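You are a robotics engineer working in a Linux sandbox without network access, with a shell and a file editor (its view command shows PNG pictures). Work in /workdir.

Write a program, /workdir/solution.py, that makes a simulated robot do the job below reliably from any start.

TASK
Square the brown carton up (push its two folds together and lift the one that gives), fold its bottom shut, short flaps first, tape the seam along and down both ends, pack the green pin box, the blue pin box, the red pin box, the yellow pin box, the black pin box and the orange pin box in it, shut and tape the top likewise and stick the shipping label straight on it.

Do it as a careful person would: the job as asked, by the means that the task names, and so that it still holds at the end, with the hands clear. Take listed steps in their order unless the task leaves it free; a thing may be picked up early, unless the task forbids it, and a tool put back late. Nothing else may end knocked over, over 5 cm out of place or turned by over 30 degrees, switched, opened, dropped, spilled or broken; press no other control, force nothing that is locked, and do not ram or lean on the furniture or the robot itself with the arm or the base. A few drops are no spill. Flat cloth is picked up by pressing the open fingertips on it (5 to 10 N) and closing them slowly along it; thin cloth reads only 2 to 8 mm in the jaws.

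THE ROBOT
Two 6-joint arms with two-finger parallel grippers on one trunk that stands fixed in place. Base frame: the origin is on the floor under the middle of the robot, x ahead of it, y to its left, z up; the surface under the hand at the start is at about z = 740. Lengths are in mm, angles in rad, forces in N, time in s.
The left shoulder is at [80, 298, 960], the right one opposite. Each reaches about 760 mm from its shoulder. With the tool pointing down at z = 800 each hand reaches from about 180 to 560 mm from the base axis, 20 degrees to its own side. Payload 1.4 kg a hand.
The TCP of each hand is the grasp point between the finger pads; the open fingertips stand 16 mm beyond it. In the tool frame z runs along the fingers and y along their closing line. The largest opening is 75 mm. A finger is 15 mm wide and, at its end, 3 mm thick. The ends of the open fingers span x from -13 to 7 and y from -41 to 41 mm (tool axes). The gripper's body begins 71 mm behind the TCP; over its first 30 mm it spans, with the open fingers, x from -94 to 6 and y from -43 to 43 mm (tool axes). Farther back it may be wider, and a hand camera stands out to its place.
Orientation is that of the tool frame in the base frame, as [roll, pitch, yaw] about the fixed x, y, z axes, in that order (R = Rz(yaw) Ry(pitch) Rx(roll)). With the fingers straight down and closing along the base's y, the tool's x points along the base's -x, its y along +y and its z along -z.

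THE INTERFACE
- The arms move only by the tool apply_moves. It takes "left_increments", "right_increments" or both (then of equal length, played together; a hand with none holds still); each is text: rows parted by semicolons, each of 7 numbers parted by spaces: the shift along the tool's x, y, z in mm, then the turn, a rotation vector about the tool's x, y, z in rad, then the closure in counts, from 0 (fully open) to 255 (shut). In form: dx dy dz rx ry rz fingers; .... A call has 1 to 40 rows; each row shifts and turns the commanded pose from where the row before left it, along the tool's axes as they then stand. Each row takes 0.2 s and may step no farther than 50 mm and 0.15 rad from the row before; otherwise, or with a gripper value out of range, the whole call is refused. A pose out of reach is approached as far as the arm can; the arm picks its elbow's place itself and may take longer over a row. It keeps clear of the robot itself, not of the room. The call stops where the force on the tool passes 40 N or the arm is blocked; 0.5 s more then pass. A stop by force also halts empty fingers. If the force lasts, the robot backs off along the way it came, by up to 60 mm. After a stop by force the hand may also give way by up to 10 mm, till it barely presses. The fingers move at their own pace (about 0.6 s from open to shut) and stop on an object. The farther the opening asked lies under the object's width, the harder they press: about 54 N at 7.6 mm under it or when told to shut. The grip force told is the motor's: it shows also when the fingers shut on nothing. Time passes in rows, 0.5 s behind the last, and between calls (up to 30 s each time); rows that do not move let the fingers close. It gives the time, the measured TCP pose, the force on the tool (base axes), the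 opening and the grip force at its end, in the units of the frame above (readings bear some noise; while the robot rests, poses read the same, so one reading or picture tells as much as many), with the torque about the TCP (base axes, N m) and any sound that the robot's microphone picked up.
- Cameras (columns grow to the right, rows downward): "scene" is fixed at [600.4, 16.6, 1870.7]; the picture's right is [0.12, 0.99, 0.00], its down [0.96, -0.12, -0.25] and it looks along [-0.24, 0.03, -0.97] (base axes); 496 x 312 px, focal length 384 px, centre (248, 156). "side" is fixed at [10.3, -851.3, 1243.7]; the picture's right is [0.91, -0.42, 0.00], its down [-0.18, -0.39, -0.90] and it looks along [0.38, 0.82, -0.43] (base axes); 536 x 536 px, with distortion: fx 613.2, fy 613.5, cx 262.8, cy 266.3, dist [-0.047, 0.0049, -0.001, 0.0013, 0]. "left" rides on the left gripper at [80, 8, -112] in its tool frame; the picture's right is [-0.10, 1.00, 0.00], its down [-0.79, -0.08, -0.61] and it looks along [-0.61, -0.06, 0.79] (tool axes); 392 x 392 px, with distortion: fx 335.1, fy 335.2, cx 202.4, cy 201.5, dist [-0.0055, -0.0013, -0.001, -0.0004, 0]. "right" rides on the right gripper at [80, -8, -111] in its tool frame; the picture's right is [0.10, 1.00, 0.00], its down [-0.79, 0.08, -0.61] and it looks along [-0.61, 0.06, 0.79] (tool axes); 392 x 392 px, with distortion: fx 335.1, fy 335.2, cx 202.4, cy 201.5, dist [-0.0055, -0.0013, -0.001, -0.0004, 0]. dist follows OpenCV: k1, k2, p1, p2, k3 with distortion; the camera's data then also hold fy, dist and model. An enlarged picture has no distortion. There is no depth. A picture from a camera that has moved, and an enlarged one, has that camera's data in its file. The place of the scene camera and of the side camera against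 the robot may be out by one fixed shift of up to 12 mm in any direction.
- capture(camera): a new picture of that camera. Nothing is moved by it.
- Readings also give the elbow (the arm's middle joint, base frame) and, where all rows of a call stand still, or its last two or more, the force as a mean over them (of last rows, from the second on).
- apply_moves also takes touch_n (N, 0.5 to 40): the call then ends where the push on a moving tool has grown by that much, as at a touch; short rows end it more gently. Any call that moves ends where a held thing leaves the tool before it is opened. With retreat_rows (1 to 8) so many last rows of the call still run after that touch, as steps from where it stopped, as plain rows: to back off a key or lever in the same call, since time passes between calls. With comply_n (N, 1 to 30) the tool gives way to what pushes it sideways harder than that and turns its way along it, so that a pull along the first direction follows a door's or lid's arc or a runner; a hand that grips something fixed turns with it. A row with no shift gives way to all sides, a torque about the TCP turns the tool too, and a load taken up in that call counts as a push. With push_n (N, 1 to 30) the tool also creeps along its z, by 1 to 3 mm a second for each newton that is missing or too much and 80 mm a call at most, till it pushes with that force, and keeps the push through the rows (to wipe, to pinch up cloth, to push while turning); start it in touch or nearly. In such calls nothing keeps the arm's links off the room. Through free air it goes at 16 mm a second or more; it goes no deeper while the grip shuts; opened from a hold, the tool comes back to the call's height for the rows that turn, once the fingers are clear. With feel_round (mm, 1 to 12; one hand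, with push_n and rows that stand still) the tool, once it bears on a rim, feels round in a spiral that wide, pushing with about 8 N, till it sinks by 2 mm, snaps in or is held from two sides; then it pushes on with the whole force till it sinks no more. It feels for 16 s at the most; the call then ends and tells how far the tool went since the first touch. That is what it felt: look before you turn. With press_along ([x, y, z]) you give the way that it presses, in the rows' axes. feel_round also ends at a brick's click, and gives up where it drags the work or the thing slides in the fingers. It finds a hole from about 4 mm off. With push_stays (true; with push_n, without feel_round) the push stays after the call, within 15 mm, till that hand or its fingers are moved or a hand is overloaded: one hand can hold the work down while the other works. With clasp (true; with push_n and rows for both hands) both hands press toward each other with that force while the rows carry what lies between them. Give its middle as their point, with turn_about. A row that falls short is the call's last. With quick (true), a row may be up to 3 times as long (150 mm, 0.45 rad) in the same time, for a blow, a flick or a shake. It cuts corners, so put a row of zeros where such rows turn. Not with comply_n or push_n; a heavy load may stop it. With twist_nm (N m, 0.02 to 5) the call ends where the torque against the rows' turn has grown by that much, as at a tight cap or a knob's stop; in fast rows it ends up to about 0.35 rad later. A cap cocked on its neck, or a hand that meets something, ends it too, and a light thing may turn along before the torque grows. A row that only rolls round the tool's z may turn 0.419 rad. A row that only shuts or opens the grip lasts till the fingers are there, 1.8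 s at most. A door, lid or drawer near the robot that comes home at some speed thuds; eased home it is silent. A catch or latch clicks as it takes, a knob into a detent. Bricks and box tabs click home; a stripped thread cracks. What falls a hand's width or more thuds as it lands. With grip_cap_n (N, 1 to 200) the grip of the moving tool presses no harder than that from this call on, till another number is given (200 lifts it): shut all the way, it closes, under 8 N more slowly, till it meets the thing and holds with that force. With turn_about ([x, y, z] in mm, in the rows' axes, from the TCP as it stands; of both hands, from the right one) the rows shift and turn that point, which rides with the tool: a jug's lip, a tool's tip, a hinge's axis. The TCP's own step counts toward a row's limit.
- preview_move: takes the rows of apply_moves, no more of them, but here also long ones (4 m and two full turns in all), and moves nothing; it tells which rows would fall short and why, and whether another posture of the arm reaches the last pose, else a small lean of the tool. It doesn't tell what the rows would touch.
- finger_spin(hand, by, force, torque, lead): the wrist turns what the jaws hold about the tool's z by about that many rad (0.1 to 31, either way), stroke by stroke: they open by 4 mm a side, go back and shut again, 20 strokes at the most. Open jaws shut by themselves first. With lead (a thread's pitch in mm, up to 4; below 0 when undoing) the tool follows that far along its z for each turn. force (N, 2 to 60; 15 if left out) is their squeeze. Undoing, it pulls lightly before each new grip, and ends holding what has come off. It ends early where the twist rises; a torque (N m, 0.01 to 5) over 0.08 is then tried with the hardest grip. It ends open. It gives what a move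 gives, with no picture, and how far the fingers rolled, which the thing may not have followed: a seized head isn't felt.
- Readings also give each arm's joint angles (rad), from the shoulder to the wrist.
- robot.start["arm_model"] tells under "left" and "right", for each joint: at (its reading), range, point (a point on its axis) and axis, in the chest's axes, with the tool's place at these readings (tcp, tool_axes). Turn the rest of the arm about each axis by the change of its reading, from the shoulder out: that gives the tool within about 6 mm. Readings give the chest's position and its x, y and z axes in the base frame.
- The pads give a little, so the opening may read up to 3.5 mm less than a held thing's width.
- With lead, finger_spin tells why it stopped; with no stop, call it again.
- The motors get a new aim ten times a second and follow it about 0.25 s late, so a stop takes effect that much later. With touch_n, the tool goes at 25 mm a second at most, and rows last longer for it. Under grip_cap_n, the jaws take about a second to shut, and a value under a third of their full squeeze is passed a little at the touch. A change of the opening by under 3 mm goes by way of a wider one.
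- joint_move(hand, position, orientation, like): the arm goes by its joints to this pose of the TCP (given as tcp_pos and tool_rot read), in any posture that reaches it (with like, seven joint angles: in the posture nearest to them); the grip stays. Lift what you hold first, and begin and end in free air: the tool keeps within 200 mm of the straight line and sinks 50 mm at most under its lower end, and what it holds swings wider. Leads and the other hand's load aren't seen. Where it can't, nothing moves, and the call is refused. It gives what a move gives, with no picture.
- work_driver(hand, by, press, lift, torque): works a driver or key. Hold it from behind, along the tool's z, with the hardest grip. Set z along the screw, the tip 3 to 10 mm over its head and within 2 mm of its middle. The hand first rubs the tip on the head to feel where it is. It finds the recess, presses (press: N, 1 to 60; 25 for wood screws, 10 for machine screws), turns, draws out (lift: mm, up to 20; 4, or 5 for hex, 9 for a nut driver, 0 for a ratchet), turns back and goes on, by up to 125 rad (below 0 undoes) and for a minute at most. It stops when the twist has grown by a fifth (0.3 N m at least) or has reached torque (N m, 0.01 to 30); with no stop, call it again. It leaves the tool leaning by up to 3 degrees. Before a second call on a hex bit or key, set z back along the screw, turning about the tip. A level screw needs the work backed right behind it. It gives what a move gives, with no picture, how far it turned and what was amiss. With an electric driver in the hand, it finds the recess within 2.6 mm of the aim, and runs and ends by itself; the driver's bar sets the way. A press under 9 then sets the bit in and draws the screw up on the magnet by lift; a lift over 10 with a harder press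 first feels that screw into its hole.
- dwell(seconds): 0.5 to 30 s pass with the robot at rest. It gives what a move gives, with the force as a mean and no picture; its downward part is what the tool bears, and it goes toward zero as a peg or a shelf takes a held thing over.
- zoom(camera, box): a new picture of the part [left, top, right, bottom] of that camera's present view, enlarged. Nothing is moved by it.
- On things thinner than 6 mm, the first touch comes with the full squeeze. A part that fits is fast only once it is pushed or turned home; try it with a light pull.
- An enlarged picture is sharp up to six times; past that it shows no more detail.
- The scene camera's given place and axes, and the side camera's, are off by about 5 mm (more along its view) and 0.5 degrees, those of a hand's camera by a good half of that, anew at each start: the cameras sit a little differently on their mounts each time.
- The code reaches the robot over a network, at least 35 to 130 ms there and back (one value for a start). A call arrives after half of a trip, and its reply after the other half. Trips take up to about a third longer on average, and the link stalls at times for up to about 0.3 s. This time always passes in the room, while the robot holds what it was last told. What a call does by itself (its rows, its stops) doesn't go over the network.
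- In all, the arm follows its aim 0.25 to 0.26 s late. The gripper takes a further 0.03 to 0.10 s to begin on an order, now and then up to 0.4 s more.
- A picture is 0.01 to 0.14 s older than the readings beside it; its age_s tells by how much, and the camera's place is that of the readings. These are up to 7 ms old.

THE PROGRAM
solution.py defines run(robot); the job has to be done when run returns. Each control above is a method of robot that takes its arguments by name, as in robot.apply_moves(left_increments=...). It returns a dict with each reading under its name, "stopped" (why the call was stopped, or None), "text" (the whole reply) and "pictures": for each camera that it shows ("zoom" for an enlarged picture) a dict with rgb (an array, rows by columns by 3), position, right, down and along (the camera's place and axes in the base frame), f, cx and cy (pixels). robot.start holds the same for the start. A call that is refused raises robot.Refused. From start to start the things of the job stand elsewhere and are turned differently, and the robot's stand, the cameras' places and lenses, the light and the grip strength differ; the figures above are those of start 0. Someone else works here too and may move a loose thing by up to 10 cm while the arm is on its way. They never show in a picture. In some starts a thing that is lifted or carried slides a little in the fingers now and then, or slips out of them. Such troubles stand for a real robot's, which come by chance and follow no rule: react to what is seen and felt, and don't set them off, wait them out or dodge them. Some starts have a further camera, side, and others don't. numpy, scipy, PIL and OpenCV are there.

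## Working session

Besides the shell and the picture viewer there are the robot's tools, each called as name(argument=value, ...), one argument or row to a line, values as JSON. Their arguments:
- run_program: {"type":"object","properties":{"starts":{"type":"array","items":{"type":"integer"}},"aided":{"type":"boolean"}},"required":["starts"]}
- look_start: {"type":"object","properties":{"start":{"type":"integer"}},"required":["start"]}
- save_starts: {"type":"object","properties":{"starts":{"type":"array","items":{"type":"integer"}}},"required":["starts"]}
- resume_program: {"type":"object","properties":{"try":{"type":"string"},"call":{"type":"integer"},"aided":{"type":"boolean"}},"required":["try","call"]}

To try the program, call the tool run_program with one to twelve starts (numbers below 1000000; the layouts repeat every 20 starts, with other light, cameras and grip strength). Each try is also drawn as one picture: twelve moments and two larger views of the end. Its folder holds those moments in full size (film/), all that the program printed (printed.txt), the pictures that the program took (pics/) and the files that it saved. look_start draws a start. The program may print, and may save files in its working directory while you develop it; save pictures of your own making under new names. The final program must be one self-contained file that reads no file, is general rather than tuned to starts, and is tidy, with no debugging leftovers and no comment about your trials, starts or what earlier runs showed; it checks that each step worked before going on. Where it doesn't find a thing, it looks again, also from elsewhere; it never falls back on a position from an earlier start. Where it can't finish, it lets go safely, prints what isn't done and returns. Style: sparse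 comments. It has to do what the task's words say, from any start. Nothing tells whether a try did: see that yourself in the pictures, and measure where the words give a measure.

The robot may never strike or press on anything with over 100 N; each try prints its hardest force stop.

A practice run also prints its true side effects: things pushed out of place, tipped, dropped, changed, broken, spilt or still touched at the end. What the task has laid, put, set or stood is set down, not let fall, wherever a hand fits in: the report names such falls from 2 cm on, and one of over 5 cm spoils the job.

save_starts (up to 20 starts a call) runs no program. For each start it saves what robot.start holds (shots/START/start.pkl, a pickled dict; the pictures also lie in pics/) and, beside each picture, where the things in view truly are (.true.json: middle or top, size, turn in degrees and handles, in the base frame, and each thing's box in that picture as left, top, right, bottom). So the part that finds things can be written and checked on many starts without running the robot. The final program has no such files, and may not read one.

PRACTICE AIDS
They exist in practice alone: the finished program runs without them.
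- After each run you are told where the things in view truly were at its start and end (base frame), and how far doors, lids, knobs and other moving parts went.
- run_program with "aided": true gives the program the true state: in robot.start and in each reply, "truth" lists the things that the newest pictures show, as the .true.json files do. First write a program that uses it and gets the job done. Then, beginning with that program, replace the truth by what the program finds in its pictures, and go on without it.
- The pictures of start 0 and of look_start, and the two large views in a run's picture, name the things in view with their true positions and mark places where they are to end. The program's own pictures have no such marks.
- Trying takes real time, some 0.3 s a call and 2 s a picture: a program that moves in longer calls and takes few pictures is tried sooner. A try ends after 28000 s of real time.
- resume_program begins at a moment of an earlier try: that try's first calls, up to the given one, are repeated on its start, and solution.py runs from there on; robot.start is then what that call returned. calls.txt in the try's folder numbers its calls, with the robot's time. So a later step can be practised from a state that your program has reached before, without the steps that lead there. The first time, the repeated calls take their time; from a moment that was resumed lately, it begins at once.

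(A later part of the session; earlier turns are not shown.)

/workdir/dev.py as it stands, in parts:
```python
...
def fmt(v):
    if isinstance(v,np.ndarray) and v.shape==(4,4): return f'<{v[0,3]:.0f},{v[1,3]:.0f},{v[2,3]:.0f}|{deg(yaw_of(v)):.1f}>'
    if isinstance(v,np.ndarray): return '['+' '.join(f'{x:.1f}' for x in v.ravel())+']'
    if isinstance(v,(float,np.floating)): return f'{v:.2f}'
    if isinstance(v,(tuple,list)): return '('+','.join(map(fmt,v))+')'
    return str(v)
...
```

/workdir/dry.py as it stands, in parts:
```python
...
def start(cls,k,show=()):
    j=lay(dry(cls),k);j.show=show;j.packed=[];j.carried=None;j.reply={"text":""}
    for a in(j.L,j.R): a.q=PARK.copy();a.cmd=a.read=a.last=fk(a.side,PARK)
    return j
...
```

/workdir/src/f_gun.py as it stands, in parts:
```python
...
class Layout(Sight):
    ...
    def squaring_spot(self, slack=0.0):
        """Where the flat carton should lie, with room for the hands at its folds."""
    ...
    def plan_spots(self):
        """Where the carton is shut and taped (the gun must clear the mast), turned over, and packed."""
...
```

```bash
cd /workdir; cat src/h_tape.py src/i_pack.py src/j_label.py
```

```text
TAIL, END_LEAN = 52.0, 52.0
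ON_WALL, ON_TOP, IN_AIR = vec(0.5, 0, 0.6), vec(0.5, 0.6, 0), vec(0.6, 0.6, 0.6)


class Taping(Carton):
    def gun_on(self, top, s, h, lean):
        """The tool with the gun's roller s along the seam and h over the top, the handle leaning forward."""
        lean = rad(lean)
        nose, back = -(Z * math.cos(lean) + Y * math.sin(lean)), Z * math.sin(lean) - Y * math.cos(lean)
        return self.carton @ pose(np.column_stack([nose, back, np.cross(nose, back)]), [0, s, top + h]) @ self.grasp

    def roll(self, s, h, lean, force=(0, 0), free=IN_AIR, **options):
        """Moves the roller, pressing along and up; what it lags by in the free directions is added to the next move."""
        R, C, roller = self.R, self.carton, inv(self.grasp)[:3, 3]
        R.push(C[:3, :3] @ vec(0, *force), roller)
        self.move({R: shifted(self.gun_on(self.top, s, h, lean), C[:3, :3] @ self.lag)}, **{"step": 6, **options})
        place = R.where(C, roller) - self.top * Z
        self.lag = np.clip(self.lag + free * (vec(0, s, h) - place), -14, 14)
        self.note("roll", s, h, place, self.lag, self.heard.count("rip"))
        return place

    def pinning(self, poses):
        """Where the left fingertips can press on the far flap while the gun passes these poses."""
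        L, R = self.L, self.R
        passing = np.vstack([R.balls(R.ik(T)) for T in poses])
        passing[np.arange(len(passing)) % (len(passing) // len(poses)) > 25, 3] -= 30

        def hand(option, up=0.0):
            v, inward, along, turn = option
            return self.carton @ tip([62, v, self.top + up], vec(-inward, -along, -1), rz(rad(turn)) @ Y)

        def worth(option, floor):
            value = min(1.0, min(L.margin(hand(option, up)) for up in (0, 30)) / 0.12)
            if value > floor:
                value = min(value, (between(L.balls(L.ik(hand(option))), passing) - 15) / 45)
            return min(value, self.ease(L, [hand(option)], ("arm", "carton"), floor)) if value > floor else value

        option, ease = best_of(itertools.product((20, -20, 55, -60, 90), (0.5, 0.8, 1.1, 1.5, 1.9), (0.4, 0.8, 0, 1.3, -0.3),
                                                 (0, 45, -45, -90, 90)), worth)
        self.note("clasp", option, ease)
        return hand(option), hand(option, 30)

    def pin(self):
        """The left hand makes way for the gun and holds the carton down by its far edge."""
        L = self.L
        L.push()
        self.move({L: shifted(L.aim, self.carton[:3, :3] @ vec(0, 15, 22))}, step=12)
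        L.fingers = 255
        pin, over = self.pinning([self.gun_on(self.top, *e) for e in (
            (-55, 12, 14), (0, 12, 20), (50, 12, 32), (105, 12, END_LEAN), (128, 5, END_LEAN), (128, -TAIL, END_LEAN),
            (133, -TAIL, 36))])
        self.travel({L: over})
        self.move({L: pin}, step=10)
        L.push(-22 * Z)
        self.move({L: pin}, rest=2)

    def start_strip(self):
        """Feels for the top, then lays tape up the right end wall and onto the seam. Corners are passed unloaded."""
        R = self.R
        self.lag = np.zeros(3)
        R.push()
        self.travel({R: self.gun_on(self.top, -92, 45, 12)})
        self.move({R: self.gun_on(self.top, -92, 26, 12)})
        self.settle(R)
        self.roll(-92, 12, 12, (0, -1.5), ON_TOP, step=4, rest=1)
        above = self.roll(-92, 12, 12, (0, -2), ON_TOP, rest=1)[2] - 11.5
        need(abs(above) < 12, "the roller did not meet the flaps")
        self.grasp = shifted(self.grasp, -above * X)
        for s, h in ((-100, 28), (-145, 20), (-145, -TAIL)):
            self.roll(s, h, 12, step=14, free=IN_AIR * (h < 0))
        self.heard = ""
        self.roll(-127, -TAIL, 12, free=ON_WALL)
        self.lag[1] = 0
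        wall = self.roll(-125, -TAIL, 12, (6.5, 0), ON_WALL, rest=3)[1]
        self.carton = shifted(self.carton, (wall + 123.5) * self.carton[:3, 1])
        for h in (-38, -25, -13):
            self.roll(-125, h, 12, (6.5, 1.5), ON_WALL, step=4)
        self.note("wall")
        for s, h, force, free in ((-125, -13, (3, 0.7), ON_WALL), (-125, -13, (0.3, 0), ON_WALL), (-124, 6, (0, 0), ON_WALL),
                                  (-114, 15, (0, 0), IN_AIR), (-104, 15, (0, 0), IN_AIR)):
            self.roll(s, h, 12, force, free)
        self.lag[2] = 0
        self.roll(-104, 12, 12, (0, -2), ON_TOP)
        self.roll(-104, 12, 12, (0, -6.5), ON_TOP, rest=2)
        for s in (-80, -55):
            self.roll(s, 12, 12, (1, -6.5), ON_TOP)
        need("snap" not in self.heard and self.heard.count("rip") > 2, "the tape did not take")

    def end_strip(self):
        """Runs on along the seam and down the left end wall, and tips the blade onto the tape."""
        for s, lean in ((-15, 18), (25, 26), (55, 38), (80, 50), (93, END_LEAN), (103, END_LEAN)):
            self.roll(s, 12, lean, (0.9, -6.5), ON_TOP, step=7)
        self.note("laid")
        for s, h, force, free in ((103, 12, (0.4, -3), ON_TOP), (103, 12, (0, -0.3), ON_TOP), (120, 12, (0, 0), ON_TOP),
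                                  (130, 2, (0, 0), IN_AIR), (130, -10, (0, 0), IN_AIR)):
            self.roll(s, h, END_LEAN, force, free)
        self.lag[1] = 0
        self.roll(127, -10, END_LEAN, (-2, 0), ON_WALL)
        self.roll(127, -10, END_LEAN, (-6.5, 0), ON_WALL, rest=2)
        for h in (-26, -42):
            self.roll(127, h, END_LEAN, (-6.5, -1.3), ON_WALL, step=4)
        whole = "snap" not in self.heard and self.heard.count("rip") > 10
        self.heard = ""
        self.roll(127, -TAIL - 2, END_LEAN, (-6.5, -1.3), ON_WALL, step=4)
        self.note("down")
        for lean in (42, 36, 30):
            if "snap" not in self.heard or lean == 42:
                self.roll(127, -TAIL, lean, (-4, 0), ON_WALL, turn=0.05, rest=2)
        whole &= "snap" in self.heard
        self.roll(138, -TAIL, 36)
        self.roll(150, -10, 22, step=14)
        self.roll(150, 60, 5, step=20)
        self.R.push()
        self.note("ended", whole)
        need(whole, "the tape did not come off in one piece")

    def tape(self, top):
        """The left hand is holding both long flaps down."""
        L, self.top = self.L, top
        self.persist(lambda _: self.take_gun([TAPING_GRASP]), 4, [self.R])
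        self.start_strip()
        self.note("started")
        self.pin()
        self.end_strip()
        L.push()
        self.move({L: shifted(L.aim, 30 * Z)})
        self.park(L)

    def seal(self, hinge, v, shape, shut):
        """Shuts the flaps and tapes them; after a mishap it goes on from the flaps that are bent by then."""
        self.bent = 0

        def step(_):
            if not self.bent:
                self.draw_to(self.work_spot, shape)
                shut()
                self.check_shut(hinge)
            else:
                self.locate(ajar_edges(hinge))
                if max(np.divide(gap_between(self.carton, self.work_spot), (22, rad(9)))) > 1:
                    self.slide_to(self.work_spot, hinge - 30)
                    self.locate(ajar_edges(hinge))
                if self.bent == 1:
                    self.shut_longs(hinge, v)
                    self.check_shut(hinge)
                else:
                    self.press_longs(hinge)
            self.tape(hinge + 3)

        self.persist(step, 5)
        self.put_gun_down()

    def seal_bottom(self):
        self.seal(HINGE_INVERTED, 40, CREASED, self.shut_bottom)

    def seal_top(self):
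        self.seal(HINGE_UPRIGHT, 85, UPRIGHT_OPEN, self.shut_top)


BOX_WIDTH, BOX_WEIGHT = 43.0, 2.3
BOX_BALLS = np.array([[-18, 0, -15, 24], [18, 0, -15, 24]], float)
# The fingertips' way into the carton (along, height, the hand's lean): gripper and camera only just pass the rim.
ENTRY = [(-5, 213, 20), (5, 125, 5), (6, 80, 0), (-13, 62, 0)]
# A place in the carton: the grasp (lean, the box's middle from the fingers) and the rest of the way.
FAR = (18, -24), [(-27, 47, 8), (-43, 30, 18), (-45, 18, 18)]
NEAR = (0, 26), [(-6, 45, 0), (-3, 17, 0)]
UPPER = (0, 0), [(-6, 48, 0)]
UPPER_FAR = (18, 24), [(-27, 60, 8), (-42, 57, 18), (-43, 48, 18)]
LAYERS = [[[FAR], [NEAR]], [[UPPER, UPPER_FAR]]]


def box_grasp(lean, offset, sideways=0.0):
    """The tool in the frame of a box's lid; the camera is toward that frame's x."""
    return tip([-offset, 0, -19], rx(rad(sideways)) @ ry(rad(lean)) @ -Z, X)


class Packing(Taping):
    def look_for_box(self, name):
        """From the scene camera, then with the left hand from above; updates every box that is seen."""
        middle = self.boxes[name][:3, 3] if name in self.boxes else vec(*self.on_table(-130, 330), TABLE + 30)
        self.park(self.L)
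        for attempt in range(4):
            view = self.view_from(self.L, middle, 200 + 70 * attempt) if attempt else self.scene_view(middle, 200)
            found = find_boxes(view, middle, (150 + 40 * attempt,) * 2)
            for other, (_, box) in found.items():
                if other not in self.packed:
                    self.set_box(other, box)
            if name in found:
                return
        raise Failed(f"the {name} pin box was not found")

    def pick_ease(self, name, box, H, floor=-math.inf):
        T = box @ H
        return self.ease(self.L, [T, shifted(T, 50 * Z)], ("arm", "table", name), floor)

    def pick_for(self, name, box, grasps):
        """The best of these grasps, and the box's frame turned to suit it."""
        self.L.fingers = counts(58)
        return best_of(itertools.product((box, box @ level(0, 0, 0, math.pi)), grasps),
                       lambda o, floor: self.pick_ease(name, *o, floor))

    def take_box(self, name, box, H):
        L, label = self.L, self.boxes[name] @ level(0, -6.5, 0)
        L.fingers = counts(60)
        self.travel({L: shifted(box @ H, 45 * Z)})
        self.settle(L)
        view = self.hand_view(L)
        score, seen = fit_edges([view], BOX_EDGES, label, 14, spread_of(8, 2), 0.8)
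        self.note("boxseen", score, inv(label) @ seen, view)
        need(score > 0.4, f"the {name} pin box is not where it was")
        box = seen @ inv(label) @ box
        T = box @ H
        need(not self.move({L: [shifted(T, 28 * Z), T]}, step=15, touch_n=15), f"the hand met something over the {name} pin box")
        self.settle(L, tries=1)
        self.grip(L, 0)
        need(self.holds(L, BOX_WIDTH + 3, 6.5), f"the {name} pin box was missed")
        self.blocks.pop(name, None)
        self.carried = name, box, H
        L.held, L.loads["weight"] = placed(inv(H), BOX_BALLS), (BOX_WEIGHT * Z, inv(H)[:3, 3])
        self.move({L: shifted(T, 50 * Z)}, step=20)
        self.note("gripped", name, L.gap)
        need(self.holds(L, BOX_WIDTH), f"the {name} pin box slipped from the fingers")

    def let_go_box(self):
        L = self.L
        L.loads, L.held, self.carried = {}, None, None
        self.move({L: L.aim}, rest=1)
        self.grip(L, 51)

    def withdraw(self, *arms):
        """A box that is still in the hand goes back where it was."""
        L = self.L
        if L in arms and self.carried and self.holds(L, BOX_WIDTH):
            L.last = None
            succeeds(self.move, {L: shifted(L.now, max(20, TABLE + 225 - L.now[2, 3]) * Z)})
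            succeeds(self.set_down, *self.carried)
        self.carried = None
        super().withdraw(*arms)

    def set_down(self, name, place, H):
        L, T = self.L, place @ H
        self.travel({L: shifted(T, 50 * Z)})
        self.move({L: shifted(T, 12 * Z)}, step=15)
        self.settle(L, tries=2)
        self.move({L: T}, step=5)
        self.let_go_box()
        self.set_box(name, place)
        self.move({L: shifted(T, 50 * Z)})

    def restage(self, name, grasps):
        """Moves a box to a free place on the table where one of these grasps can take it."""
        leans = [box_grasp(lean, offset, sideways) for sideways in (0, 12, -12, 22, -22) for offset in (0, 25, -25)
                 for lean in (15, 0, 30, 45, -15)]
        (box, H), ease = self.pick_for(name, self.boxes[name], leans)
        others = self.things(("table", name)) + [block(self.packing_spot, -130, 130, -160, 160, 0, 200)]

        def worth(place, floor):
            value = min(1.0, (outside(placed(place, BOX_BALLS), others) - 10) / 25,
                        self.inside_table(place[None, :3, 3]) / 50)
            for G in (H, grasps[0]):
                if value > floor:
                    value = min(value, self.pick_ease(name, place, G, floor))
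            return value

        spots = [self.on_table(x, y) for y in range(480, 200, -35) for x in range(-290, 60, 35)]
        place, room = best_of([level(x, y, TABLE + 30, math.atan2(300 - y, 60 - x) + rad(turn))
                               for turn in (0, 40, -40, 80, -80) for x, y in spots], worth)
        self.note("clasp", "restage", name, ease, room)
        self.take_box(name, box, H)
        self.set_down(name, place, H)

    def clear_work_spot(self):
        for name in list(self.boxes):
            zones = [block(self.packing_spot, -83, 83, -113, 113, 0, 200), block(self.middle_spot, -90, 90, -140, 140, 0, 200)]
            if outside(placed(self.boxes[name], BOX_BALLS), zones) < 25:
                self.persist(lambda _: (self.look_for_box(name), self.restage(name, [box_grasp(*NEAR[0])])))

    def put_in(self, across, grasp, stations):
        L = self.L
        way = [self.carton @ tip([across * np.interp(z, [80, 213], [1, 0.5]), v, z],
                                 ry(-across / 600) @ rx(-rad(lean)) @ -Z, Y) for v, z, lean in ENTRY + stations]
        self.travel({L: way[0]})
        self.settle(L)
        try:
            self.move({L: way[1:3]}, step=20)
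            self.settle(L, tolerance=2.5, tries=1)
            self.move({L: way[3:]}, step=6, turn=0.05, touch_n=15)
            off = at(inv(self.carton) @ way[-1], TIP) - L.where(self.carton)
            self.note("put", off, L.force)
            need(abs(off).max() < 11, "the pin box does not go into its place")
            self.let_go_box()
        finally:
            above = [T for T in way if T[2, 3] > L.now[2, 3] + 4]
            succeeds(self.move, {L: above[::-1] or way[:1]}, 20)

    def pack_box(self, name, free):
        options = [(slot, *way) for slot in free for way in slot[1]]
        grasps = [box_grasp(*o[1]) for o in options]
        for again in (False, True):
            self.look_for_box(name)
            (box, H), ease = self.pick_for(name, self.boxes[name], grasps)
            if ease > 0.15 or again:
                break
            self.restage(name, grasps)
        slot, grasp, stations = next(o for o, G in zip(options, grasps) if G is H)
        self.locate(UPRIGHT_OPEN)
        self.take_box(name, box, H)
        self.put_in(slot[0], grasp, stations)
        free.remove(slot)
        self.packed.append(name)

    def pack(self):
        self.draw_to(self.packing_spot, UPRIGHT_OPEN)
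        names = iter(COLOURS)
        for layer in LAYERS:
            free = [(across, ways) for ways in layer for across in (30, -30)]
            for _, name in zip(list(free), names):
                self.persist(lambda _: self.pack_box(name, free), 4)


LABEL_ACROSS = -32.0
LABEL_BALLS = np.array([[x, 0, z, 22] for x in (-20, 20) for z in (45, 90)], float)


def label_hand(frame, y, z, pitch, way, x=0.0):
    """Fingers along the label's length, pitched down, one above the other."""
    return frame @ tip([x, y, z], rx(-rad(pitch)) @ Y, way * X)


class Labelling(Packing):
    def look_for_label(self):
        middle = self.label[:3, 3]
        self.park(self.R)
        label = find_label(self.scene_view(middle, 220), middle, (160, 160))
        for distance in (260, 360):
            if label is None:
                label = find_label(self.view_from(self.R, middle, distance), middle, (160, 160))
        if label is None:
            raise Failed("the label was not found")
        self.set_label(label)

    def take_label(self):
        """Pinches the end that juts out of the feeder and peels the label off."""
        R = self.R
        self.look_for_label()
        R.fingers = counts(30)

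        def path(pitch, way):
            at_end = label_hand(self.label, -43, -4, pitch, way)
            return [at_end @ pose(None, -back * Z) for back in (45, 25, 0)] + [
                label_hand(self.label, y, z, pitch, way) for y, z in ((-38, 6), (-46, 20), (-52, 55), (-45, 115))]

        (pitch, way), ease = best_of(itertools.product((45, 52, 60, 67), (-1, 1)), lambda o, floor: self.ease(
            R, path(*o), ("arm", "label", "feeder"), floor) - o[0] / 70 - 0.1 * o[1])
        self.note("clasp", pitch, way, ease)
        poses = path(pitch, way)
        self.travel({R: poses[0]})
        self.move({R: poses[1]})
        self.settle(R)
        self.move({R: poses[2]}, step=8)
        self.settle(R, tolerance=1.2)
        self.move({R: poses[3]}, step=4)
        self.grip(R, 0)
        self.note("pinched", R.where(self.label), R.force)
        self.move({R: poses[4:]}, step=7)
        R.held = LABEL_BALLS
        del self.blocks["label"]
        return way

    def lay_label(self, way):
        """Lays the free end on first; the left fingers hold it down while the right ones let go."""
        L, R, top = self.L, self.R, self.carton @ pose(None, [LABEL_ACROSS, 0, HINGE_UPRIGHT + 3])

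        def left(v, z):
            return top @ tip([0, v, z], vec(0.15, -0.7, -1), Y)

        L.fingers = counts(44)
        self.travel({R: label_hand(top, -20, 110, 28, way)})
        self.move({R: label_hand(top, -18, 75, 28, way)})
        self.settle(R)
        self.note("over")
        self.move({R: [label_hand(top, y, z, 28, way) for y, z in ((-18, 58), (-28, 36), (-36, 18), (-40, 9))]}, step=5, rest=2)
        R.held = None
        self.note("lying", R.where(top), R.force)
        self.travel({L: left(35, 50)})
        self.move({L: left(35, 3)}, step=10)
        L.push(-6 * Z)
        self.move({L: left(35, 0)}, rest=1)
        self.move({L: left(5, 0)}, step=5, rest=1)
        self.note("pressed", L.where(top))
        self.grip(R, 10)
        self.move({R: [label_hand(top, y, z, 28, way) for y, z in ((-62, 10), (-90, 12), (-130, 60))]}, step=6)
        self.note("freed")
        self.move({L: left(-52, 0)}, step=5, rest=1)
        L.push()
        self.move({L: left(-52, 40)})
        self.note("wiped")

    def ready_label(self):
        self.persist(lambda _: (self.locate(UPRIGHT_SHUT), self.slide_to(self.middle_spot, 65)))
        self.locate(UPRIGHT_SHUT)

    def stick_label(self):
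        self.lay_label(self.take_label())
        self.locate(UPRIGHT_SHUT)

    def return_gun(self):
        self.move_gun(self.gun_home)
```

```bash
cd /workdir; cat dev.py dry.py t_d.py ed.py mont.py show.sh
```

```text
# development harness: exec'd by the experiment solution.py
import glob as _g, pickle, time, os, sys, traceback
for _f in sorted(_g.glob('/workdir/src/*.py')): exec(compile(open(_f).read(),_f,'exec'))
from PIL import Image
np.set_printoptions(precision=1,suppress=True,linewidth=200)
_log=open('log.txt','a') if '/runs/' in os.getcwd() else sys.stdout
def log(*a):
    print(*a,file=_log,flush=True)
class Counting:
    def __init__(s,robot,n=0):
        s.r=robot;s.n=n;s.start=robot.start;s.Refused=robot.Refused;s.t=robot.start.get('t',0);s.truth={};s.pics=0;s.note(robot.start)
    def note(s,r):
        s.last=r.get('truth') or []
        for t in s.last: s.truth[t['name']+(str([round(v/60) for v in t['centre']]) if t['name']=='pin box' else '')]=t
    def __getattr__(s,k):
        f=getattr(s.r,k)
        def g(**kw):
            s.n+=1
            r=f(**kw)
            s.t=r.get('t',s.t)
            if 'truth' in r: s.note(r)
            if r.get('stopped'): log('   STOP',s.n,r['stopped'][:70],r.get('left_force'),r.get('right_force'))
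            h=[l for l in r['text'].split('\n') if l.startswith('heard') and set(l[7:].split(', '))!={'rip'}]
            if h: log('   SOUND',s.n,h)
            if 'short by' in r.get('text',''): log('   TEXT',s.n,[l for l in r['text'].split('\n') if 'short by' in l][0][:200])
            return r
        return g
def plain(v):
    if isinstance(v,View): return ('VIEW',{**v.__dict__,'blurred':{}})
    if isinstance(v,list): return [plain(x) for x in v]
    if isinstance(v,dict): return {k:plain(x) for k,x in v.items()}
    return v
def unplain(v):
    if isinstance(v,tuple) and len(v)==2 and isinstance(v[0],str) and v[0]=='VIEW':
        o=View.__new__(View);o.__dict__.update(v[1],blurred={});return o
    if isinstance(v,list): return [unplain(x) for x in v]
    if isinstance(v,dict): return {k:unplain(x) for k,x in v.items()}
    return v
def save(j,name):
    d=plain({k:v for k,v in j.__dict__.items() if k not in('robot','L','R','reply')})
    pickle.dump((j.robot.n,d,j.L.__dict__,j.R.__dict__,j.robot.truth),open(f'ck_{name}.pkl','wb'));log('CHECKPOINT',name,'call',j.robot.n,'t',j.robot.t)
def load(cls,robot,path):
    n,d,l,r,truth=pickle.load(open('/workdir/runs/'+path+'.pkl','rb'))
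    j=cls.__new__(cls);j.carried=None;j.__dict__.update(unplain(d))
    if robot is not None: j.robot=Counting(robot,n);j.reply=robot.start;j.robot.truth=truth
    else: j.truth=truth
    j.L=Arm.__new__(Arm);j.L.__dict__.update(l);j.R=Arm.__new__(Arm);j.R.__dict__.update(r)
    return j
_k=[0]
def keep(rgb,name):
    _k[0]+=1;Image.fromarray(rgb).save(f's{_k[0]:02d}_{name}.png')
def shot(j,name,centre,size=250,cam='side'):
    if cam not in j.cams: cam='scene'
    p=j.cams[cam];c=at(inv(camera_pose(p)),centre);u=p['f']*c[:2]/c[2]+[p['cx'],p['cy']];h=p['f']*size/c[2]
    H,W=p['shape'][:2];hx=h*W/H
    r=j.robot.zoom(camera=cam,box=[int(max(0,u[0]-hx)),int(max(0,u[1]-h)),int(min(W,u[0]+hx)),int(min(H,u[1]+h))])
    keep(r['pictures']['zoom']['rgb'],name+'_'+cam);return r.get('truth')
def cams_of(robot): return {c:{**{k:v for k,v in p.items() if k!='rgb'},'shape':p['rgb'].shape} for c,p in robot.start['pictures'].items()}
def state(j,tag='',arms=None):
    log(tag,'n',j.robot.n,*[f"| {a.name[0]} now {a.now[:3,3]} aim-now {a.aim[:3,3]-a.now[:3,3]} dr {deg(rotvec(a.aim[:3,:3]@a.now[:3,:3].T))} F {a.force} gap {a.gap}" for a in arms or (j.L,j.R)])
def brief(T):
    s=[]
    for t in T or []:
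        n=t['name'].replace('brown carton','C')
        if 'now' in t and (abs(t['now'])<3 or abs(t['now']-90)<4): continue
        if 'now' in t: s.append(f"{''.join(w[0] for w in n.split()[1:])}={t['now']:.0f}" if 'wall' not in n else f"{n.split()[1]}W={t['now']:.0f}")
        elif n in('C','red tape gun'): s.append(f"{n[-3:]}{[int(v) for v in t['centre']]} yaw{t['yaw']:.0f} tilt{t['tilt']}")
    return ' '.join(sorted(s))
def fresh(robot,cls):
    j=cls(Counting(robot));j.cams=cams_of(robot);return j
def tget(T,name):
    return next((t for t in T or [] if t['name']==name or t['name']=='brown carton '+name),None)
def mg(arm,Ts): return np.round([arm.margin(T) for T in Ts],2).tolist()
def look2(j,n,c,size=220):
    T=shot(j,n,vec(*c),size);T2=j.robot.capture(camera='scene').get('truth') or [];T=list({t['name']:t for t in (T or [])+T2}.values());log(n,brief(T));return T
class Fake:
    def __init__(s,k): s.start=pickle.load(open(f'/workdir/shots/{k}/start.pkl','rb'))
def lay(cls,k):
    j=cls(Fake(k));j.__dict__.update(pickle.load(open(f'/workdir/tmp/lay{k}.pkl','rb')));return j
def plot(j,extra=(),title='',sc=.3):
    im=np.full((int(800*sc),int(1400*sc),3),255,np.uint8)
    px=lambda P:np.int32(np.c_[(750-P[:,1])*sc*1.0-10,(820-P[:,0])*sc])
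    def draw(b,c):
        T,h=b;P=at(T,np.array([[sx*h[0],sy*h[1],0] for sx,sy in((1,1),(1,-1),(-1,-1),(-1,1))]));cv2.polylines(im,[px(P)],True,c,1,cv2.LINE_AA)
    draw(block(j.leaflet,-345,135,-590,520,0,0),(180,150,100));draw(PLATFORM,(128,128,128))
    for n,bs in j.blocks.items():
        if n not in('table','wall'):
            for b in bs[n=='leaflet':]: draw(b,(0,0,0))
    for bs,c in extra:
        for b in bs: draw(b,c)
    cv2.putText(im,title,(3,12),0,.4,(0,0,200),1,cv2.LINE_AA);return Image.fromarray(im)
def fmt(v):
    if isinstance(v,np.ndarray) and v.shape==(4,4): return f'<{v[0,3]:.0f},{v[1,3]:.0f},{v[2,3]:.0f}|{deg(yaw_of(v)):.1f}>'
    if isinstance(v,np.ndarray): return '['+' '.join(f'{x:.1f}' for x in v.ravel())+']'
    if isinstance(v,(float,np.floating)): return f'{v:.2f}'
    if isinstance(v,(tuple,list)): return '('+','.join(map(fmt,v))+')'
    return str(v)
def drawn(view,edges,C):
    im=view.rgb.copy()
    for x0,x1,y0,y1,z,*_ in edges:
        p=(view.pixels(at(C,[[x0,y0,z],[x1,y1,z]]))*8).astype(int)
        for a in p: cv2.circle(im,tuple(map(int,a)),16,(0,0,255),-1,cv2.LINE_AA,3)
    return im
def devcls(cls,pics=(),truths=(),quiet=(),cks=()):
    class Dev(cls):
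        def note(s,tag,*a):
            extra=''
            if a and isinstance(a[-1],list) and isinstance(a[-2],View):
                pickle.dump((plain(a[-2]),a[-1],a[-3],s.carton,s.robot.last),open(f'v_{s.robot.n}.pkl','wb'))
                if tag in pics or '*' in pics: keep(drawn(a[-2],a[-1],a[-3]),tag)
                if tag=='locate' and max(a[1])<.3: keep(drawn(a[-2],a[-1],a[-3]),tag)
                a=a[:-2]+('from',s.carton);extra=brief(s.robot.last)
            elif a and isinstance(a[-1],View):
                pickle.dump((plain(a[-1]),s.L.__dict__,s.R.__dict__,getattr(s,'grasp',None),s.boxes,s.robot.last),open(f'h_{tag}_{s.robot.n}.pkl','wb'));a=a[:-1]
            elif tag=='failed':
                T=shot(s,tag,vec(380,0,800),480);keep(s.robot.capture(camera='scene')['pictures']['scene']['rgb'],tag)
                extra=brief(T)+' '+' '.join(f"box{[int(v) for v in t['centre']]}t{t['tilt']}" for t in s.robot.last if t['name']=='pin box')
            elif tag in pics or ('*' in pics and tag not in quiet):
                c=s.focus if getattr(s,'focus',None) is not None else (at(s.carton,[0,0,110]),260)
                T=shot(s,tag,*c);extra=brief(T)
            elif tag in truths: extra=brief(s.robot.capture(camera='scene').get('truth'))
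            elif tag=='flat': extra=brief([t for t in s.robot.last if 'now' not in t])
            if tag in cks: save(s,tag+str(s.robot.n))
            if tag not in quiet: log(f'{s.robot.t:.0f}s #{s.robot.n}',tag,*map(fmt,a),extra)
    return Dev
def stages(robot,cls,names,ck=None,**k):
    """runs stages; ck: 'NNN_start*/ck_x' of this start"""
    D=devcls(cls,**k)
    j=load(D,robot,ck) if ck else fresh(robot,D)
    try:
        for n in names:
            n,*a=n if isinstance(n,tuple) else (n,)
            if callable(n): n(j,*a);n=n.__name__
            else: getattr(j,n)(*a)
            save(j,n+''.join(map(str,a)))
    except Failed as e: log('GAVE UP in',n,e);j.note('failed','end')
    except Exception: log(traceback.format_exc()[-900:])
    return j
# kinematic dry run: reports least joint margin and clearance per stage
exec(open('/workdir/dev.py').read())
import re
def dry(cls):
    class Dry(cls):
        def play(s,plans,**k):
            f=sys._getframe()
            while f.f_code.co_name in('play','move','travel','hold','grip','park','roll','succeeds'): f=f.f_back
            s.tag=f'{f.f_code.co_name}:{f.f_lineno}'
            for i in range(len(next(iter(plans.values())))):
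                for a,p in plans.items():
                    a.cmd=p[i];q,m=ik(a.side,p[i]);bc=a.balls(q);s.rec(a.name[0]+':cplat',outside(bc[4:],[PLATFORM]),'/%d'%(4+np.argmin([outside(b[None],[PLATFORM]) for b in bc[4:]])) if outside(bc[4:],[PLATFORM])<3 else '');s.rec(a.name[0]+':cmast',outside(bc[4:],[MAST])+8,'/%d'%(4+np.argmin([outside(b[None],[MAST]) for b in bc[4:]])) if outside(bc[4:],[MAST])<0 else '');a.q=q-a.give(q-a.give(q));a.read=fk(a.side,a.q);s.rec('m'+a.name[0],m,'/j%d'%(np.minimum(q-Q_LOW,Q_HIGH-q).argmin()+1) if m>min(np.minimum(q-Q_LOW,Q_HIGH-q))-1e-6 else '/far')
                s.rows+=1
                if s.rows%2==0:
                    A,B=s.L.balls(),s.R.balls();D=np.linalg.norm(A[:,None,:3]-B[:,:3],axis=2)-A[:,3:]-B[:,3];s.rec('arms',D.min(),'/%d,%d'%np.unravel_index(D.argmin(),D.shape))
                    for a in plans:
                        b=a.balls()
                        for n,bs in {**s.blocks}.items():
                            bb=b[4:] if n not in('carton','table','gun')+tuple(COLOURS) else np.vstack([b[4:19],b[20:22]])
                            s.rec(a.name[0]+':'+n,outside(bb,bs))
                        s.rec(a.name[0]+':self',between(b[15:],np.vstack([b[:5],[60,-300*a.side,920,50]])))
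            s.rows+=3
            for a in plans: a.gap=75*(1-a.fingers/255)
        def rec(s,k,v,x=''):
            if v<s.least.get(k,(1e9,))[0]: s.least[k]=(v,s.tag+x)
        def note(s,tag,*a,**k):
            if tag in('clasped','drawing'): s.blocks.pop('carton',0)
            if tag in s.show: s.out.append(f'{tag}'+re.sub(r'np.float64|(?<=\.\d\d)\d+| ','',str(a)))
        def settle(s,*a,**k): s.rows+=4
        def holds(s,*a): return True
        def gave_way(s,*a): return True
        def locate(s,*e,busy=None,least=0): s.set_carton(s.carton,e[0]);s.park(*[a for a in(s.L,s.R) if a is not busy]);return e[0]
        def clasping(s,*a): return True
        def lies_at(s,*a): return True
        def hand_view(s,*a): return s.scene
        def scene_view(s,*a): return s.scene
        def look_for_box(s,n):
            s.park(s.L)
            if n not in s.boxes: s.set_box(n,level(*s.on_table(-60,480),770))
        def look_for_flat(s,r): s.park(s.L,s.R);s.blocks['carton']=flat_blocks(s.carton)
        def look_for_gun(s): s.park(s.R)
        def stage(s,name,*a):
            s.least={};s.tag='';s.out=[];s.rows=0;t0=time.time()
            try: getattr(s,name)(*a)
            except Failed as e: print('gave up',name,e);s.withdraw(s.R,s.L)
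            bad=[f'{k}={v:.2f}@{t}' if k in('ml','mr') else f'{k}={v:.0f}@{t}' for k,(v,t) in s.least.items() if v<{'ml':.06,'mr':.06,'arms':35}.get(k,3) and not(name in('crease_shorts','seal_bottom','seal_top','pack') and k.endswith(':carton'))]
            if bad or s.out: print('  ',name,f'{s.rows/5:.0f}s cpu{time.time()-t0:.0f}',*bad,*s.out)
    return Dry
def start(cls,k,show=()):
    j=lay(dry(cls),k);j.show=show;j.packed=[];j.carried=None;j.reply={"text":""}
    for a in(j.L,j.R): a.q=PARK.copy();a.cmd=a.read=a.last=fk(a.side,PARK)
    return j
find_gun=lambda *a:None
find_boxes=lambda *a:{}
fit_edges=lambda v,e,f,*a:(1,f)
_need=need
CHAOS=[0];_rng=np.random.default_rng(1)
def need(c,t):
    if _rng.random()<CHAOS[0]*(1 if t else .08): raise Failed('chaos '+str(t))
exec(open('dry.py').read())
for k in map(int,sys.argv[2:]):
    j=start(Labelling,k,('clasp',) if 'v' in sys.argv[1] else ());j.gun_home=j.gun;j.plan_spots();print(k,j.leaflet[:2,3],fmt(j.work_spot));m=sys.argv[1];CHAOS[0]=.09*('x' in m)
    j.gun_spot=j.parking_spot(j.squaring_spot(6));j.stage('move_gun',j.gun_spot);j.carton=j.squaring_spot();j.stage('clear_work_spot')
    if 'q' in m: j.stage('square');j.stage('stand_inverted');j.stage('crease_shorts')
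    if 'b' in m: j.set_carton(j.middle_spot,CREASED);j.stage('seal_bottom')
    if 'u' in m: j.carton=j.work_spot;j.stage('stand_upright')
    if 'p' in m: j.carton=j.middle_spot;j.stage('pack')
    if 't' in m: j.set_carton(j.packing_spot,UPRIGHT_OPEN);j.stage('seal_top')
    if 'l' in m: j.carton=j.work_spot;j.look_for_label=lambda:j.park(j.R);j.stage('ready_label');j.stage('stick_label');j.stage('return_gun')
def sub(path,*pairs):
    path='/workdir/src/'+path;s=open(path).read()
    for a,b in zip(pairs[::2],pairs[1::2]):
        assert s.count(a)==1,(path,s.count(a),a[:60])
        s=s.replace(a,b)
    open(path,'w').write(s)
def cut(path,a,b,new):
    path='/workdir/src/'+path;s=open(path).read();i=s.index(a);k=s.index(b,i+1) if b else len(s)
    open(path,'w').write(s[:i]+new+s[k:])
import sys
from PIL import Image, ImageDraw
def mont(files,out,cols=3,w=536,labels=True):
    ims=[Image.open(f).convert('RGB') if isinstance(f,str) else f for f in files]
    ims=[i.resize((w,int(i.height*w/i.width)),Image.LANCZOS) for i in ims]
    rows=[ims[i:i+cols] for i in range(0,len(ims),cols)]
    H=sum(max(i.height for i in r) for r in rows)
    W=Image.new('RGB',(w*min(cols,len(ims)),H));y=0;k=0
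    for r in rows:
        for j,i in enumerate(r):
            W.paste(i,(j*w,y))
            if labels and isinstance(files[k],str):
                d=ImageDraw.Draw(W);t=files[k].split('/')[-1][:-4];d.rectangle([j*w,y,j*w+7*len(t),y+12],fill=(0,0,0));d.text((j*w+2,y),t,fill=(255,255,0))
            k+=1
        y+=max(i.height for i in r)
    W.save(out)
if __name__=='__main__':
    mont(sys.argv[3:],'/workdir/tmp/m.png',int(sys.argv[1]),int(sys.argv[2]))
#!/bin/bash
# show.sh COLS WIDTH [RUN] : log + montage of a run's s*.png
d=$(ls -d /workdir/runs/*${3}*/ | tail -1); cd $d; echo $d; cut -c1-230 log.txt; rm -f /workdir/tmp/m.png; ls s[0-9]*.png >/dev/null 2>&1 && python3 /workdir/mont.py $1 $2 s[0-9]*.png; date +%T
```

```bash
cd /workdir; nproc; free -g | head -2; rm -rf old/src3; cp -r src old/src3; ls tmp | head -80; ls runs | tail -15; cat t_find.py | head -40
```

```text
2
               total        used        free      shared  buff/cache   available
Mem:               3           0           3           0           0           3
a.png
a.txt
all_scene.png
b.txt
ba_004_start0.pkl
ba_004_start9.pkl
cal0.pkl
cal1.pkl
cal10.pkl
cal12.pkl
cal15.pkl
cal17.pkl
cal18.pkl
cal3.pkl
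cal4.pkl
cal5.pkl
cal6.pkl
cal9.pkl
e.py
lay0.pkl
lay1.pkl
lay10.pkl
lay11.pkl
lay12.pkl
lay13.pkl
lay14.pkl
lay15.pkl
lay16.pkl
lay17.pkl
lay18.pkl
lay19.pkl
lay2.pkl
lay3.pkl
lay4.pkl
lay5.pkl
lay6.pkl
lay7.pkl
lay8.pkl
lay9.pkl
m.png
mask.png
o1
o2
tr_004_start0.pkl
tr_004_start9.pkl
views.pkl
048_start4
048_start5
048_start6
048_start9
049_start6
050_start0
050_start1
050_start10
050_start12
050_start15
050_start17
050_start2
050_start4
050_start7
050_start9
exec(open('dev.py').read())
np.set_printoptions(precision=1)
def d(T,t,per=360,off=0,loc=(0,0,0)):
    if T is None: return 'NONE'
    if t is None: return f'?{T[:2,3]}'
    return np.r_[at(T,loc)[:2]-t['centre'][:2],wrap(deg(yaw_of(T))-t['yaw']-off,per)]
C={}
for k in map(int,sys.argv[1:]):
    V,P,T=pickle.load(open(f'tmp/cal{k}.pkl','rb'));V=unplain(V);t0=time.time()
    B=find_boxes(V[0],(430,290),(290,330));t1=time.time();E=[]
    for n,(far,b,s,l,c) in B.items():
        t=min([t for t in T.values() if t['name']=='pin box'],key=lambda t:np.linalg.norm(t['centre']-b[:3,3]));E.append(np.r_[d(b,t),l*10,s*10,far*10]);C.setdefault(n,[]).append(c)
    E=np.array(E);g=E[:,:2].mean(0);E[:,:2]-=g
    print(k,len(B),'gauge',g,'max',abs(E).max(0)[:3],E[:,5].max().round(1),'min',E.min(0)[3:5],'t%.1f'%(t1-t0),end=' ')
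    G=find_gun(V[3],(400,-380),(260,260));La=find_label(V[3],(400,-530),(250,220));t2=time.time()
    s,F=find_flat([V[2]],level(370,10,740),150);t3=time.time();Lf=find_leaflet(P,V[1:2])
    print('gun',d(G,T.get('red tape gun'),loc=(-141.5,50.5,0)),'lab',d(La,T.get('shipping label')),'flat %.2f'%s,d(F,T.get('brown carton'),off=90),'leaf',d(Lf,T.get('carton leaflet'),off=90),'t%.1f %.1f'%(t2-t1,t3-t2),np.round(deg(np.arctan(np.polyfit(*P[(P[:,2]>790)&(P[:,0]>Lf[0,3])&(abs(P[:,1]-Lf[1,3])<200)][:,[2,0]].T,1)[0]))))
np.set_printoptions(precision=2)
for n,c in C.items(): print(n,np.median(c,0),np.std(c,0))
```

```bash
cd /workdir; cat > t_q.py <<'E'
exec(open('dry.py').read())
for k in range(20):
    j=start(Labelling,k);j.plan_spots()
    print(k,'foot',fmt(j.leaflet),'work',fmt(j.work_spot),'flat',fmt(j.carton),'sq',fmt(j.squaring_spot()),'label',fmt(j.label),'gun',fmt(j.gun))
E
time python3 t_q.py
```

```text
0 foot <589,40,740|2.6> work <380,-105,740|44.0> flat <434,83,740|5.8> sq <434,43,740|5.8> label <324,-474,815|-84.8> gun <592,-342,769|-4.5>
1 foot <583,5,740|-0.5> work <380,-105,740|44.0> flat <374,84,740|-0.2> sq <374,74,740|-0.2> label <398,-469,815|-82.2> gun <592,-341,769|0.0>
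2 foot <475,-18,740|0.0> work <336,-169,740|32.9> flat <334,56,740|4.0> sq <334,26,740|0.0> label <402,-497,815|-111.0> gun <490,-391,769|1.3>
3 foot <545,29,740|0.0> work <380,-105,740|44.0> flat <371,88,740|0.3> sq <371,48,740|0.3> label <371,-444,815|-89.7> gun <548,-332,769|3.1>
4 foot <471,-65,740|-2.7> work <332,-175,740|32.0> flat <297,-18,740|7.9> sq <307,-28,740|3.9> label <407,-555,815|-109.3> gun <524,-453,769|-3.9>
5 foot <544,32,740|0.0> work <380,-105,740|44.0> flat <370,93,740|0.0> sq <350,73,740|0.0> label <370,-437,815|-89.8> gun <548,-326,769|3.1>
6 foot <487,-137,740|-0.6> work <348,-152,740|35.6> flat <338,-89,740|-0.3> sq <338,-89,740|-0.3> label <305,-610,815|-69.5> gun <503,-478,769|1.8>
7 foot <535,-89,740|0.0> work <380,-105,740|44.0> flat <379,-47,740|-3.0> sq <379,-67,740|-3.0> label <295,-572,815|-77.0> gun <575,-430,769|6.7>
8 foot <595,33,740|0.0> work <380,-105,740|44.0> flat <432,64,740|6.0> sq <432,24,740|6.0> label <448,-455,815|-126.0> gun <570,-342,769|4.0>
9 foot <472,79,740|2.1> work <333,-174,740|32.1> flat <299,135,740|-0.1> sq <309,85,740|-0.1> label <242,-426,815|-80.1> gun <479,-288,769|-2.9>
10 foot <487,-98,740|-0.5> work <348,-153,740|35.5> flat <253,-94,740|-0.6> sq <343,-184,740|-0.0> label <350,-634,815|-89.6> gun <520,-532,769|-12.5>
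11 foot <580,-44,740|0.0> work <380,-105,740|44.0> flat <397,26,740|-2.0> sq <397,26,740|-2.0> label <418,-536,815|-102.0> gun <701,-423,769|-0.6>
12 foot <540,83,740|-1.6> work <380,-105,740|44.0> flat <325,133,740|-3.7> sq <325,93,740|-3.7> label <374,-440,815|-69.7> gun <516,-262,769|2.2>
13 foot <520,82,740|0.0> work <380,-105,740|44.0> flat <358,127,740|9.0> sq <338,97,740|9.0> label <481,-416,815|-112.0> gun <558,-304,769|-5.2>
14 foot <490,-37,740|0.0> work <351,-148,740|36.3> flat <325,35,740|0.0> sq <325,35,740|0.0> label <325,-495,815|-90.0> gun <500,-396,769|1.3>
15 foot <491,-120,740|-0.4> work <352,-146,740|36.6> flat <321,-110,740|6.4> sq <321,-110,740|6.4> label <382,-644,815|-77.0> gun <555,-521,769|2.9>
16 foot <580,4,740|0.0> work <380,-105,740|44.0> flat <439,57,740|-10.0> sq <419,57,740|-10.0> label <511,-459,815|-119.0> gun <590,-386,769|0.0>
17 foot <652,-32,740|0.1> work <422,-70,740|50.0> flat <475,31,740|-0.2> sq <435,31,740|-0.2> label <474,-501,815|-90.1> gun <651,-392,769|2.1>
18 foot <591,-88,740|2.0> work <380,-105,740|44.0> flat <326,-3,740|8.0> sq <346,-53,740|8.0> label <367,-580,815|-106.7> gun <601,-424,769|10.1>
19 foot <580,66,740|0.0> work <380,-105,740|44.0> flat <390,115,740|9.0> sq <400,105,740|9.0> label <415,-419,815|-77.0> gun <619,-291,769|-1.2>
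real	0m21.916s
user	0m21.831s
sys	0m0.107s
```

```bash
cd /workdir/runs; tail -32 050_start9/log.txt | cut -c1-260; echo; grep -n -B12 -A6 "TEXT" 050_start10/log.txt | cut -c1-220 | tail -50
```

```text
   TEXT 734 right hand out of reach, approached as far as the arm can: row 7 (row 7: the arm would meet the robot's body; short by 8.0 mm and 0.035 rad)
   TEXT 735 right hand out of reach, approached as far as the arm can: row 1 (row 1: the arm would meet the robot's body; short by 13.0 mm and 0.0 rad)
   TEXT 736 right hand out of reach, approached as far as the arm can: row 1 (row 1: the arm would meet the robot's body; short by 22.0 mm and 0.035 rad)
   TEXT 737 right hand out of reach, approached as far as the arm can: row 1 (row 1: the arm would meet the robot's body; short by 22.0 mm and 0.035 rad)
   TEXT 738 right hand out of reach, approached as far as the arm can: row 1 (row 1: the arm would meet the robot's body; short by 40.0 mm and 0.14 rad)
   TEXT 739 right hand out of reach, approached as far as the arm can: row 1 (row 1: the arm would meet the robot's body; short by 5.0 mm and 0.0 rad)
   TEXT 740 right hand out of reach, approached as far as the arm can: row 1 (row 1: the arm would meet the robot's body; short by 22.0 mm and 0.087 rad)
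   TEXT 741 right hand out of reach, approached as far as the arm can: row 1 (row 1: the arm would meet the robot's body; short by 11.0 mm and 0.07 rad)
   TEXT 742 right hand out of reach, approached as far as the arm can: row 1 (row 1: the arm would meet the robot's body; short by 4.0 mm and 0.017 rad)
1293s #744 pinched [7.6 -56.7 47.2] [-0.4 -0.1 -0.8] 
1305s #752 over C[411, -46, 790] yaw-89 tilt90
1310s #754 lying [6.7 -39.0 12.9] [-0.1 0.1 0.9] C[411, -46, 790] yaw-89 tilt90
1322s #759 pressed [-1.4 37.6 2.0] C[411, -46, 790] yaw-89 tilt90
1328s #762 freed C[411, -46, 790] yaw-89 tilt90
1333s #765 wiped C[410, -47, 790] yaw-89 tilt90
1339s #767 locate 0 (0.32) <323,-45,740|1.1> from <323,-45,740|1.1> C[410, -47, 790] yaw-89 tilt90 gun[492, -437, 769] yaw74 tilt0
CHECKPOINT stick_label call 767 t 1339.0
1351s #774 above 0.02 (17.10,0.15) 
1370s #782 above 0.02 (16.78,0.15) 
1388s #789 above 0.02 (21.95,0.19) 
   STOP 795 stopped in row 1 (right hand): the force on the tool passed its limit  [0.2, -0.7, -0.9] [-0.8, 0.0, 0.4]
1419s #797 failed the tape gun's handle was missed C[410, -47, 790] yaw-89 tilt90 gun[526, -419, 769] yaw85 tilt0 box[364, -113, 762]t0 box[302, -116, 762]t0 box[358, -35, 761]t4 box[297, -36, 761]t4 box[361, -60, 792]t0 box[303, -61, 792]t0
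1441s #808 above 0.02 (233.50,2.59) 
1462s #816 above 0.02 (233.17,2.58) 
1481s #823 above 0.02 (233.17,2.58) 
1513s #831 failed the tape gun's handle was missed C[410, -47, 790] yaw-89 tilt90 gun[554, -424, 773] yaw97 tilt6 box[364, -113, 762]t0 box[302, -116, 762]t0 box[358, -35, 761]t4 box[297, -36, 761]t4 box[361, -60, 792]t0 box[303, -61, 792]t0
   STOP 838 stopped in row 1 (right hand): the arm was blocked; the commanded pose [-0.3, 0.5, 0.2] [-0.4, -0.2, -0.5]
1533s #840 failed stopped in row 1 (right hand): the arm was blocked; the commanded pose is now the measured C[410, -47, 790] yaw-89 tilt90 gun[555, -420, 769] yaw98 tilt0 box[364, -113, 762]t0 box[302, -116, 762]t0 box[358, -35, 761]t4 box[297, -36, 761]t4 bo
   STOP 848 stopped in row 1 (right hand): the arm was blocked (forearm on somethi [-0.1, 0.1, -0.1] [-0.5, 0.5, 0.5]
1555s #850 failed stopped in row 1 (right hand): the arm was blocked (forearm on something outside); the com C[410, -47, 790] yaw-89 tilt90 gun[555, -420, 769] yaw98 tilt0 box[364, -113, 762]t0 box[302, -116, 762]t0 box[358, -35, 761]t4 box[297, -36, 761]t4 bo
GAVE UP in return_gun stopped in row 1 (right hand): the arm was blocked (forearm on something outside); the commanded pose is now the measured one
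1555s #852 failed end C[410, -47, 790] yaw-89 tilt90 gun[555, -420, 769] yaw98 tilt0 box[364, -113, 762]t0 box[302, -116, 762]t0 box[358, -35, 761]t4 box[297, -36, 761]t4 box[361, -60, 792]t0 box[303, -61, 792]t0

117-551s #329 locate 0 (0.41) <326,-40,740|0.1> from <330,-40,740|0.0> C[411, -35, 790] yaw-91 tilt90
118-CHECKPOINT stand_upright call 329 t 550.9
119-551s #330 locate 0 (0.44) <326,-40,740|0.4> from <326,-40,740|0.1> C[411, -35, 790] yaw-91 tilt90
120-551s #330 clasp (81.50,0,35) 1.00 
121-560s #334 drawing 2.90 
122-571s #341 locate 0 (0.41) <331,-61,740|37.0> from <330,-60,740|36.9> C[398, -4, 790] yaw-53 tilt90
123-571s #343 locate 0 (0.41) <331,-60,740|37.1> from <331,-61,740|37.0> C[398, -4, 790] yaw-53 tilt90
124-579s #346 boxseen 0.62 <3,3,0|-0.1> 
125-585s #351 gripped green 43.30 C[398, -4, 790] yaw-53 tilt90 lbf=94
126-597s #358 put [-0.1 7.7 -5.4] [2.5 -3.8 2.2] C[398, -4, 790] yaw-53 tilt90
127-607s #364 locate 0 (0.41) <331,-61,740|37.1> from <331,-60,740|37.1> C[398, -4, 790] yaw-53 tilt90
128-   STOP 365 stopped in row 28 (left hand): the arm was blocked (arm near the robot [0.0, 0.1, -1.0] [0.4, 0.3, -0.5]
129:   TEXT 365 left hand out of reach, approached as far as the arm can: row 28 (row 28: the arm would meet the robot's body; short by 6.0 mm and 0.035 rad)
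130-613s #367 failed stopped in row 28 (left hand): the arm was blocked (arm near the robot's body); the comman C[398, -4, 790] yaw-53 tilt90 box[346, -24, 761]t4 box[227, 318, 755]t0 box[413, 349, 755]t0 box[320, 297, 7
131-624s #374 locate 0 (0.42) <331,-61,740|37.0> from <331,-61,740|37.1> C[398, -4, 790] yaw-53 tilt90
132:   TEXT 375 left hand out of reach, approached as far as the arm can: row 28 (row 28: the arm would meet the robot's body; short by 11.0 mm and 0.07 rad)
133:   TEXT 376 left hand out of reach, approached as far as the arm can: row 1 (row 1: the arm would meet the robot's body; short by 13.0 mm and 0.087 rad)
134:   TEXT 377 left hand out of reach, approached as far as the arm can: row 1 (row 1: the arm would meet the robot's body; short by 14.0 mm and 0.087 rad)
135:   TEXT 378 left hand out of reach, approached as far as the arm can: row 1 (row 1: the arm would meet the robot's body; short by 14.0 mm and 0.087 rad)
136-633s #379 boxseen 0.61 <6,3,0|0.7> 
137:   TEXT 380 left hand out of reach, approached as far as the arm can: row 1 (row 1: the arm would meet the robot's body; short by 8.0 mm and 0.0 rad)
138:   TEXT 381 left hand out of reach, approached as far as the arm can: row 1 (row 1: the arm would meet the robot's body; short by 27.0 mm and 0.07 rad)
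139-635s #384 failed the blue pin box was missed C[398, -4, 790] yaw-53 tilt90 box[346, -24, 761]t4 box[227, 318, 755]t0 box[413, 349, 755]t0 box[320, 297, 755]t0 box[437, 177, 755]t0 box[519, 273, 755]t0
140-646s #391 locate 0 (0.42) <331,-60,740|37.0> from <331,-61,740|37.0> C[398, -4, 790] yaw-53 tilt90
141-   STOP 392 stopped in row 28 (left hand): the arm was blocked (arm near the robot [0.8, -0.5, 0.7] [0.4, 0.1, -0.1]
142-652s #394 failed stopped in row 28 (left hand): the arm was blocked (arm near the robot's body); the comman C[398, -4, 790] yaw-53 tilt90 box[346, -24, 761]t4 box[227, 318, 755]t0 box[413, 349, 755]t0 box[320, 297, 7
143-662s #400 locate 0 (0.42) <331,-60,740|37.0> from <331,-60,740|37.0> C[398, -4, 790] yaw-53 tilt90
144:   TEXT 401 left hand out of reach, approached as far as the arm can: row 28 (row 28: the arm would meet the robot's body; short by 10.0 mm and 0.07 rad)
145:   TEXT 402 left hand out of reach, approached as far as the arm can: row 1 (row 1: the arm would meet the robot's body; short by 14.0 mm and 0.07 rad)
146:   TEXT 403 left hand out of reach, approached as far as the arm can: row 1 (row 1: the arm would meet the robot's body; short by 14.0 mm and 0.07 rad)
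147:   TEXT 404 left hand out of reach, approached as far as the arm can: row 1 (row 1: the arm would meet the robot's body; short by 15.0 mm and 0.087 rad)
148-671s #405 boxseen 0.61 <6,3,0|0.7> 
149:   TEXT 406 left hand out of reach, approached as far as the arm can: row 1 (row 1: the arm would meet the robot's body; short by 8.0 mm and 0.0 rad)
150:   TEXT 407 left hand out of reach, approached as far as the arm can: row 1 (row 1: the arm would meet the robot's body; short by 28.0 mm and 0.07 rad)
151-674s #410 failed the blue pin box was missed C[398, -4, 790] yaw-53 tilt90 box[346, -24, 761]t4 box[227, 318, 755]t0 box[413, 349, 755]t0 box[320, 297, 755]t0 box[437, 177, 755]t0 box[519, 273, 755]t0
152-GAVE UP in pack the blue pin box was missed
153-674s #412 failed end C[398, -4, 790] yaw-53 tilt90 box[346, -24, 761]t4 box[227, 318, 755]t0 box[413, 349, 755]t0 box[320, 297, 755]t0 box[437, 177, 755]t0 box[519, 273, 755]t0
```

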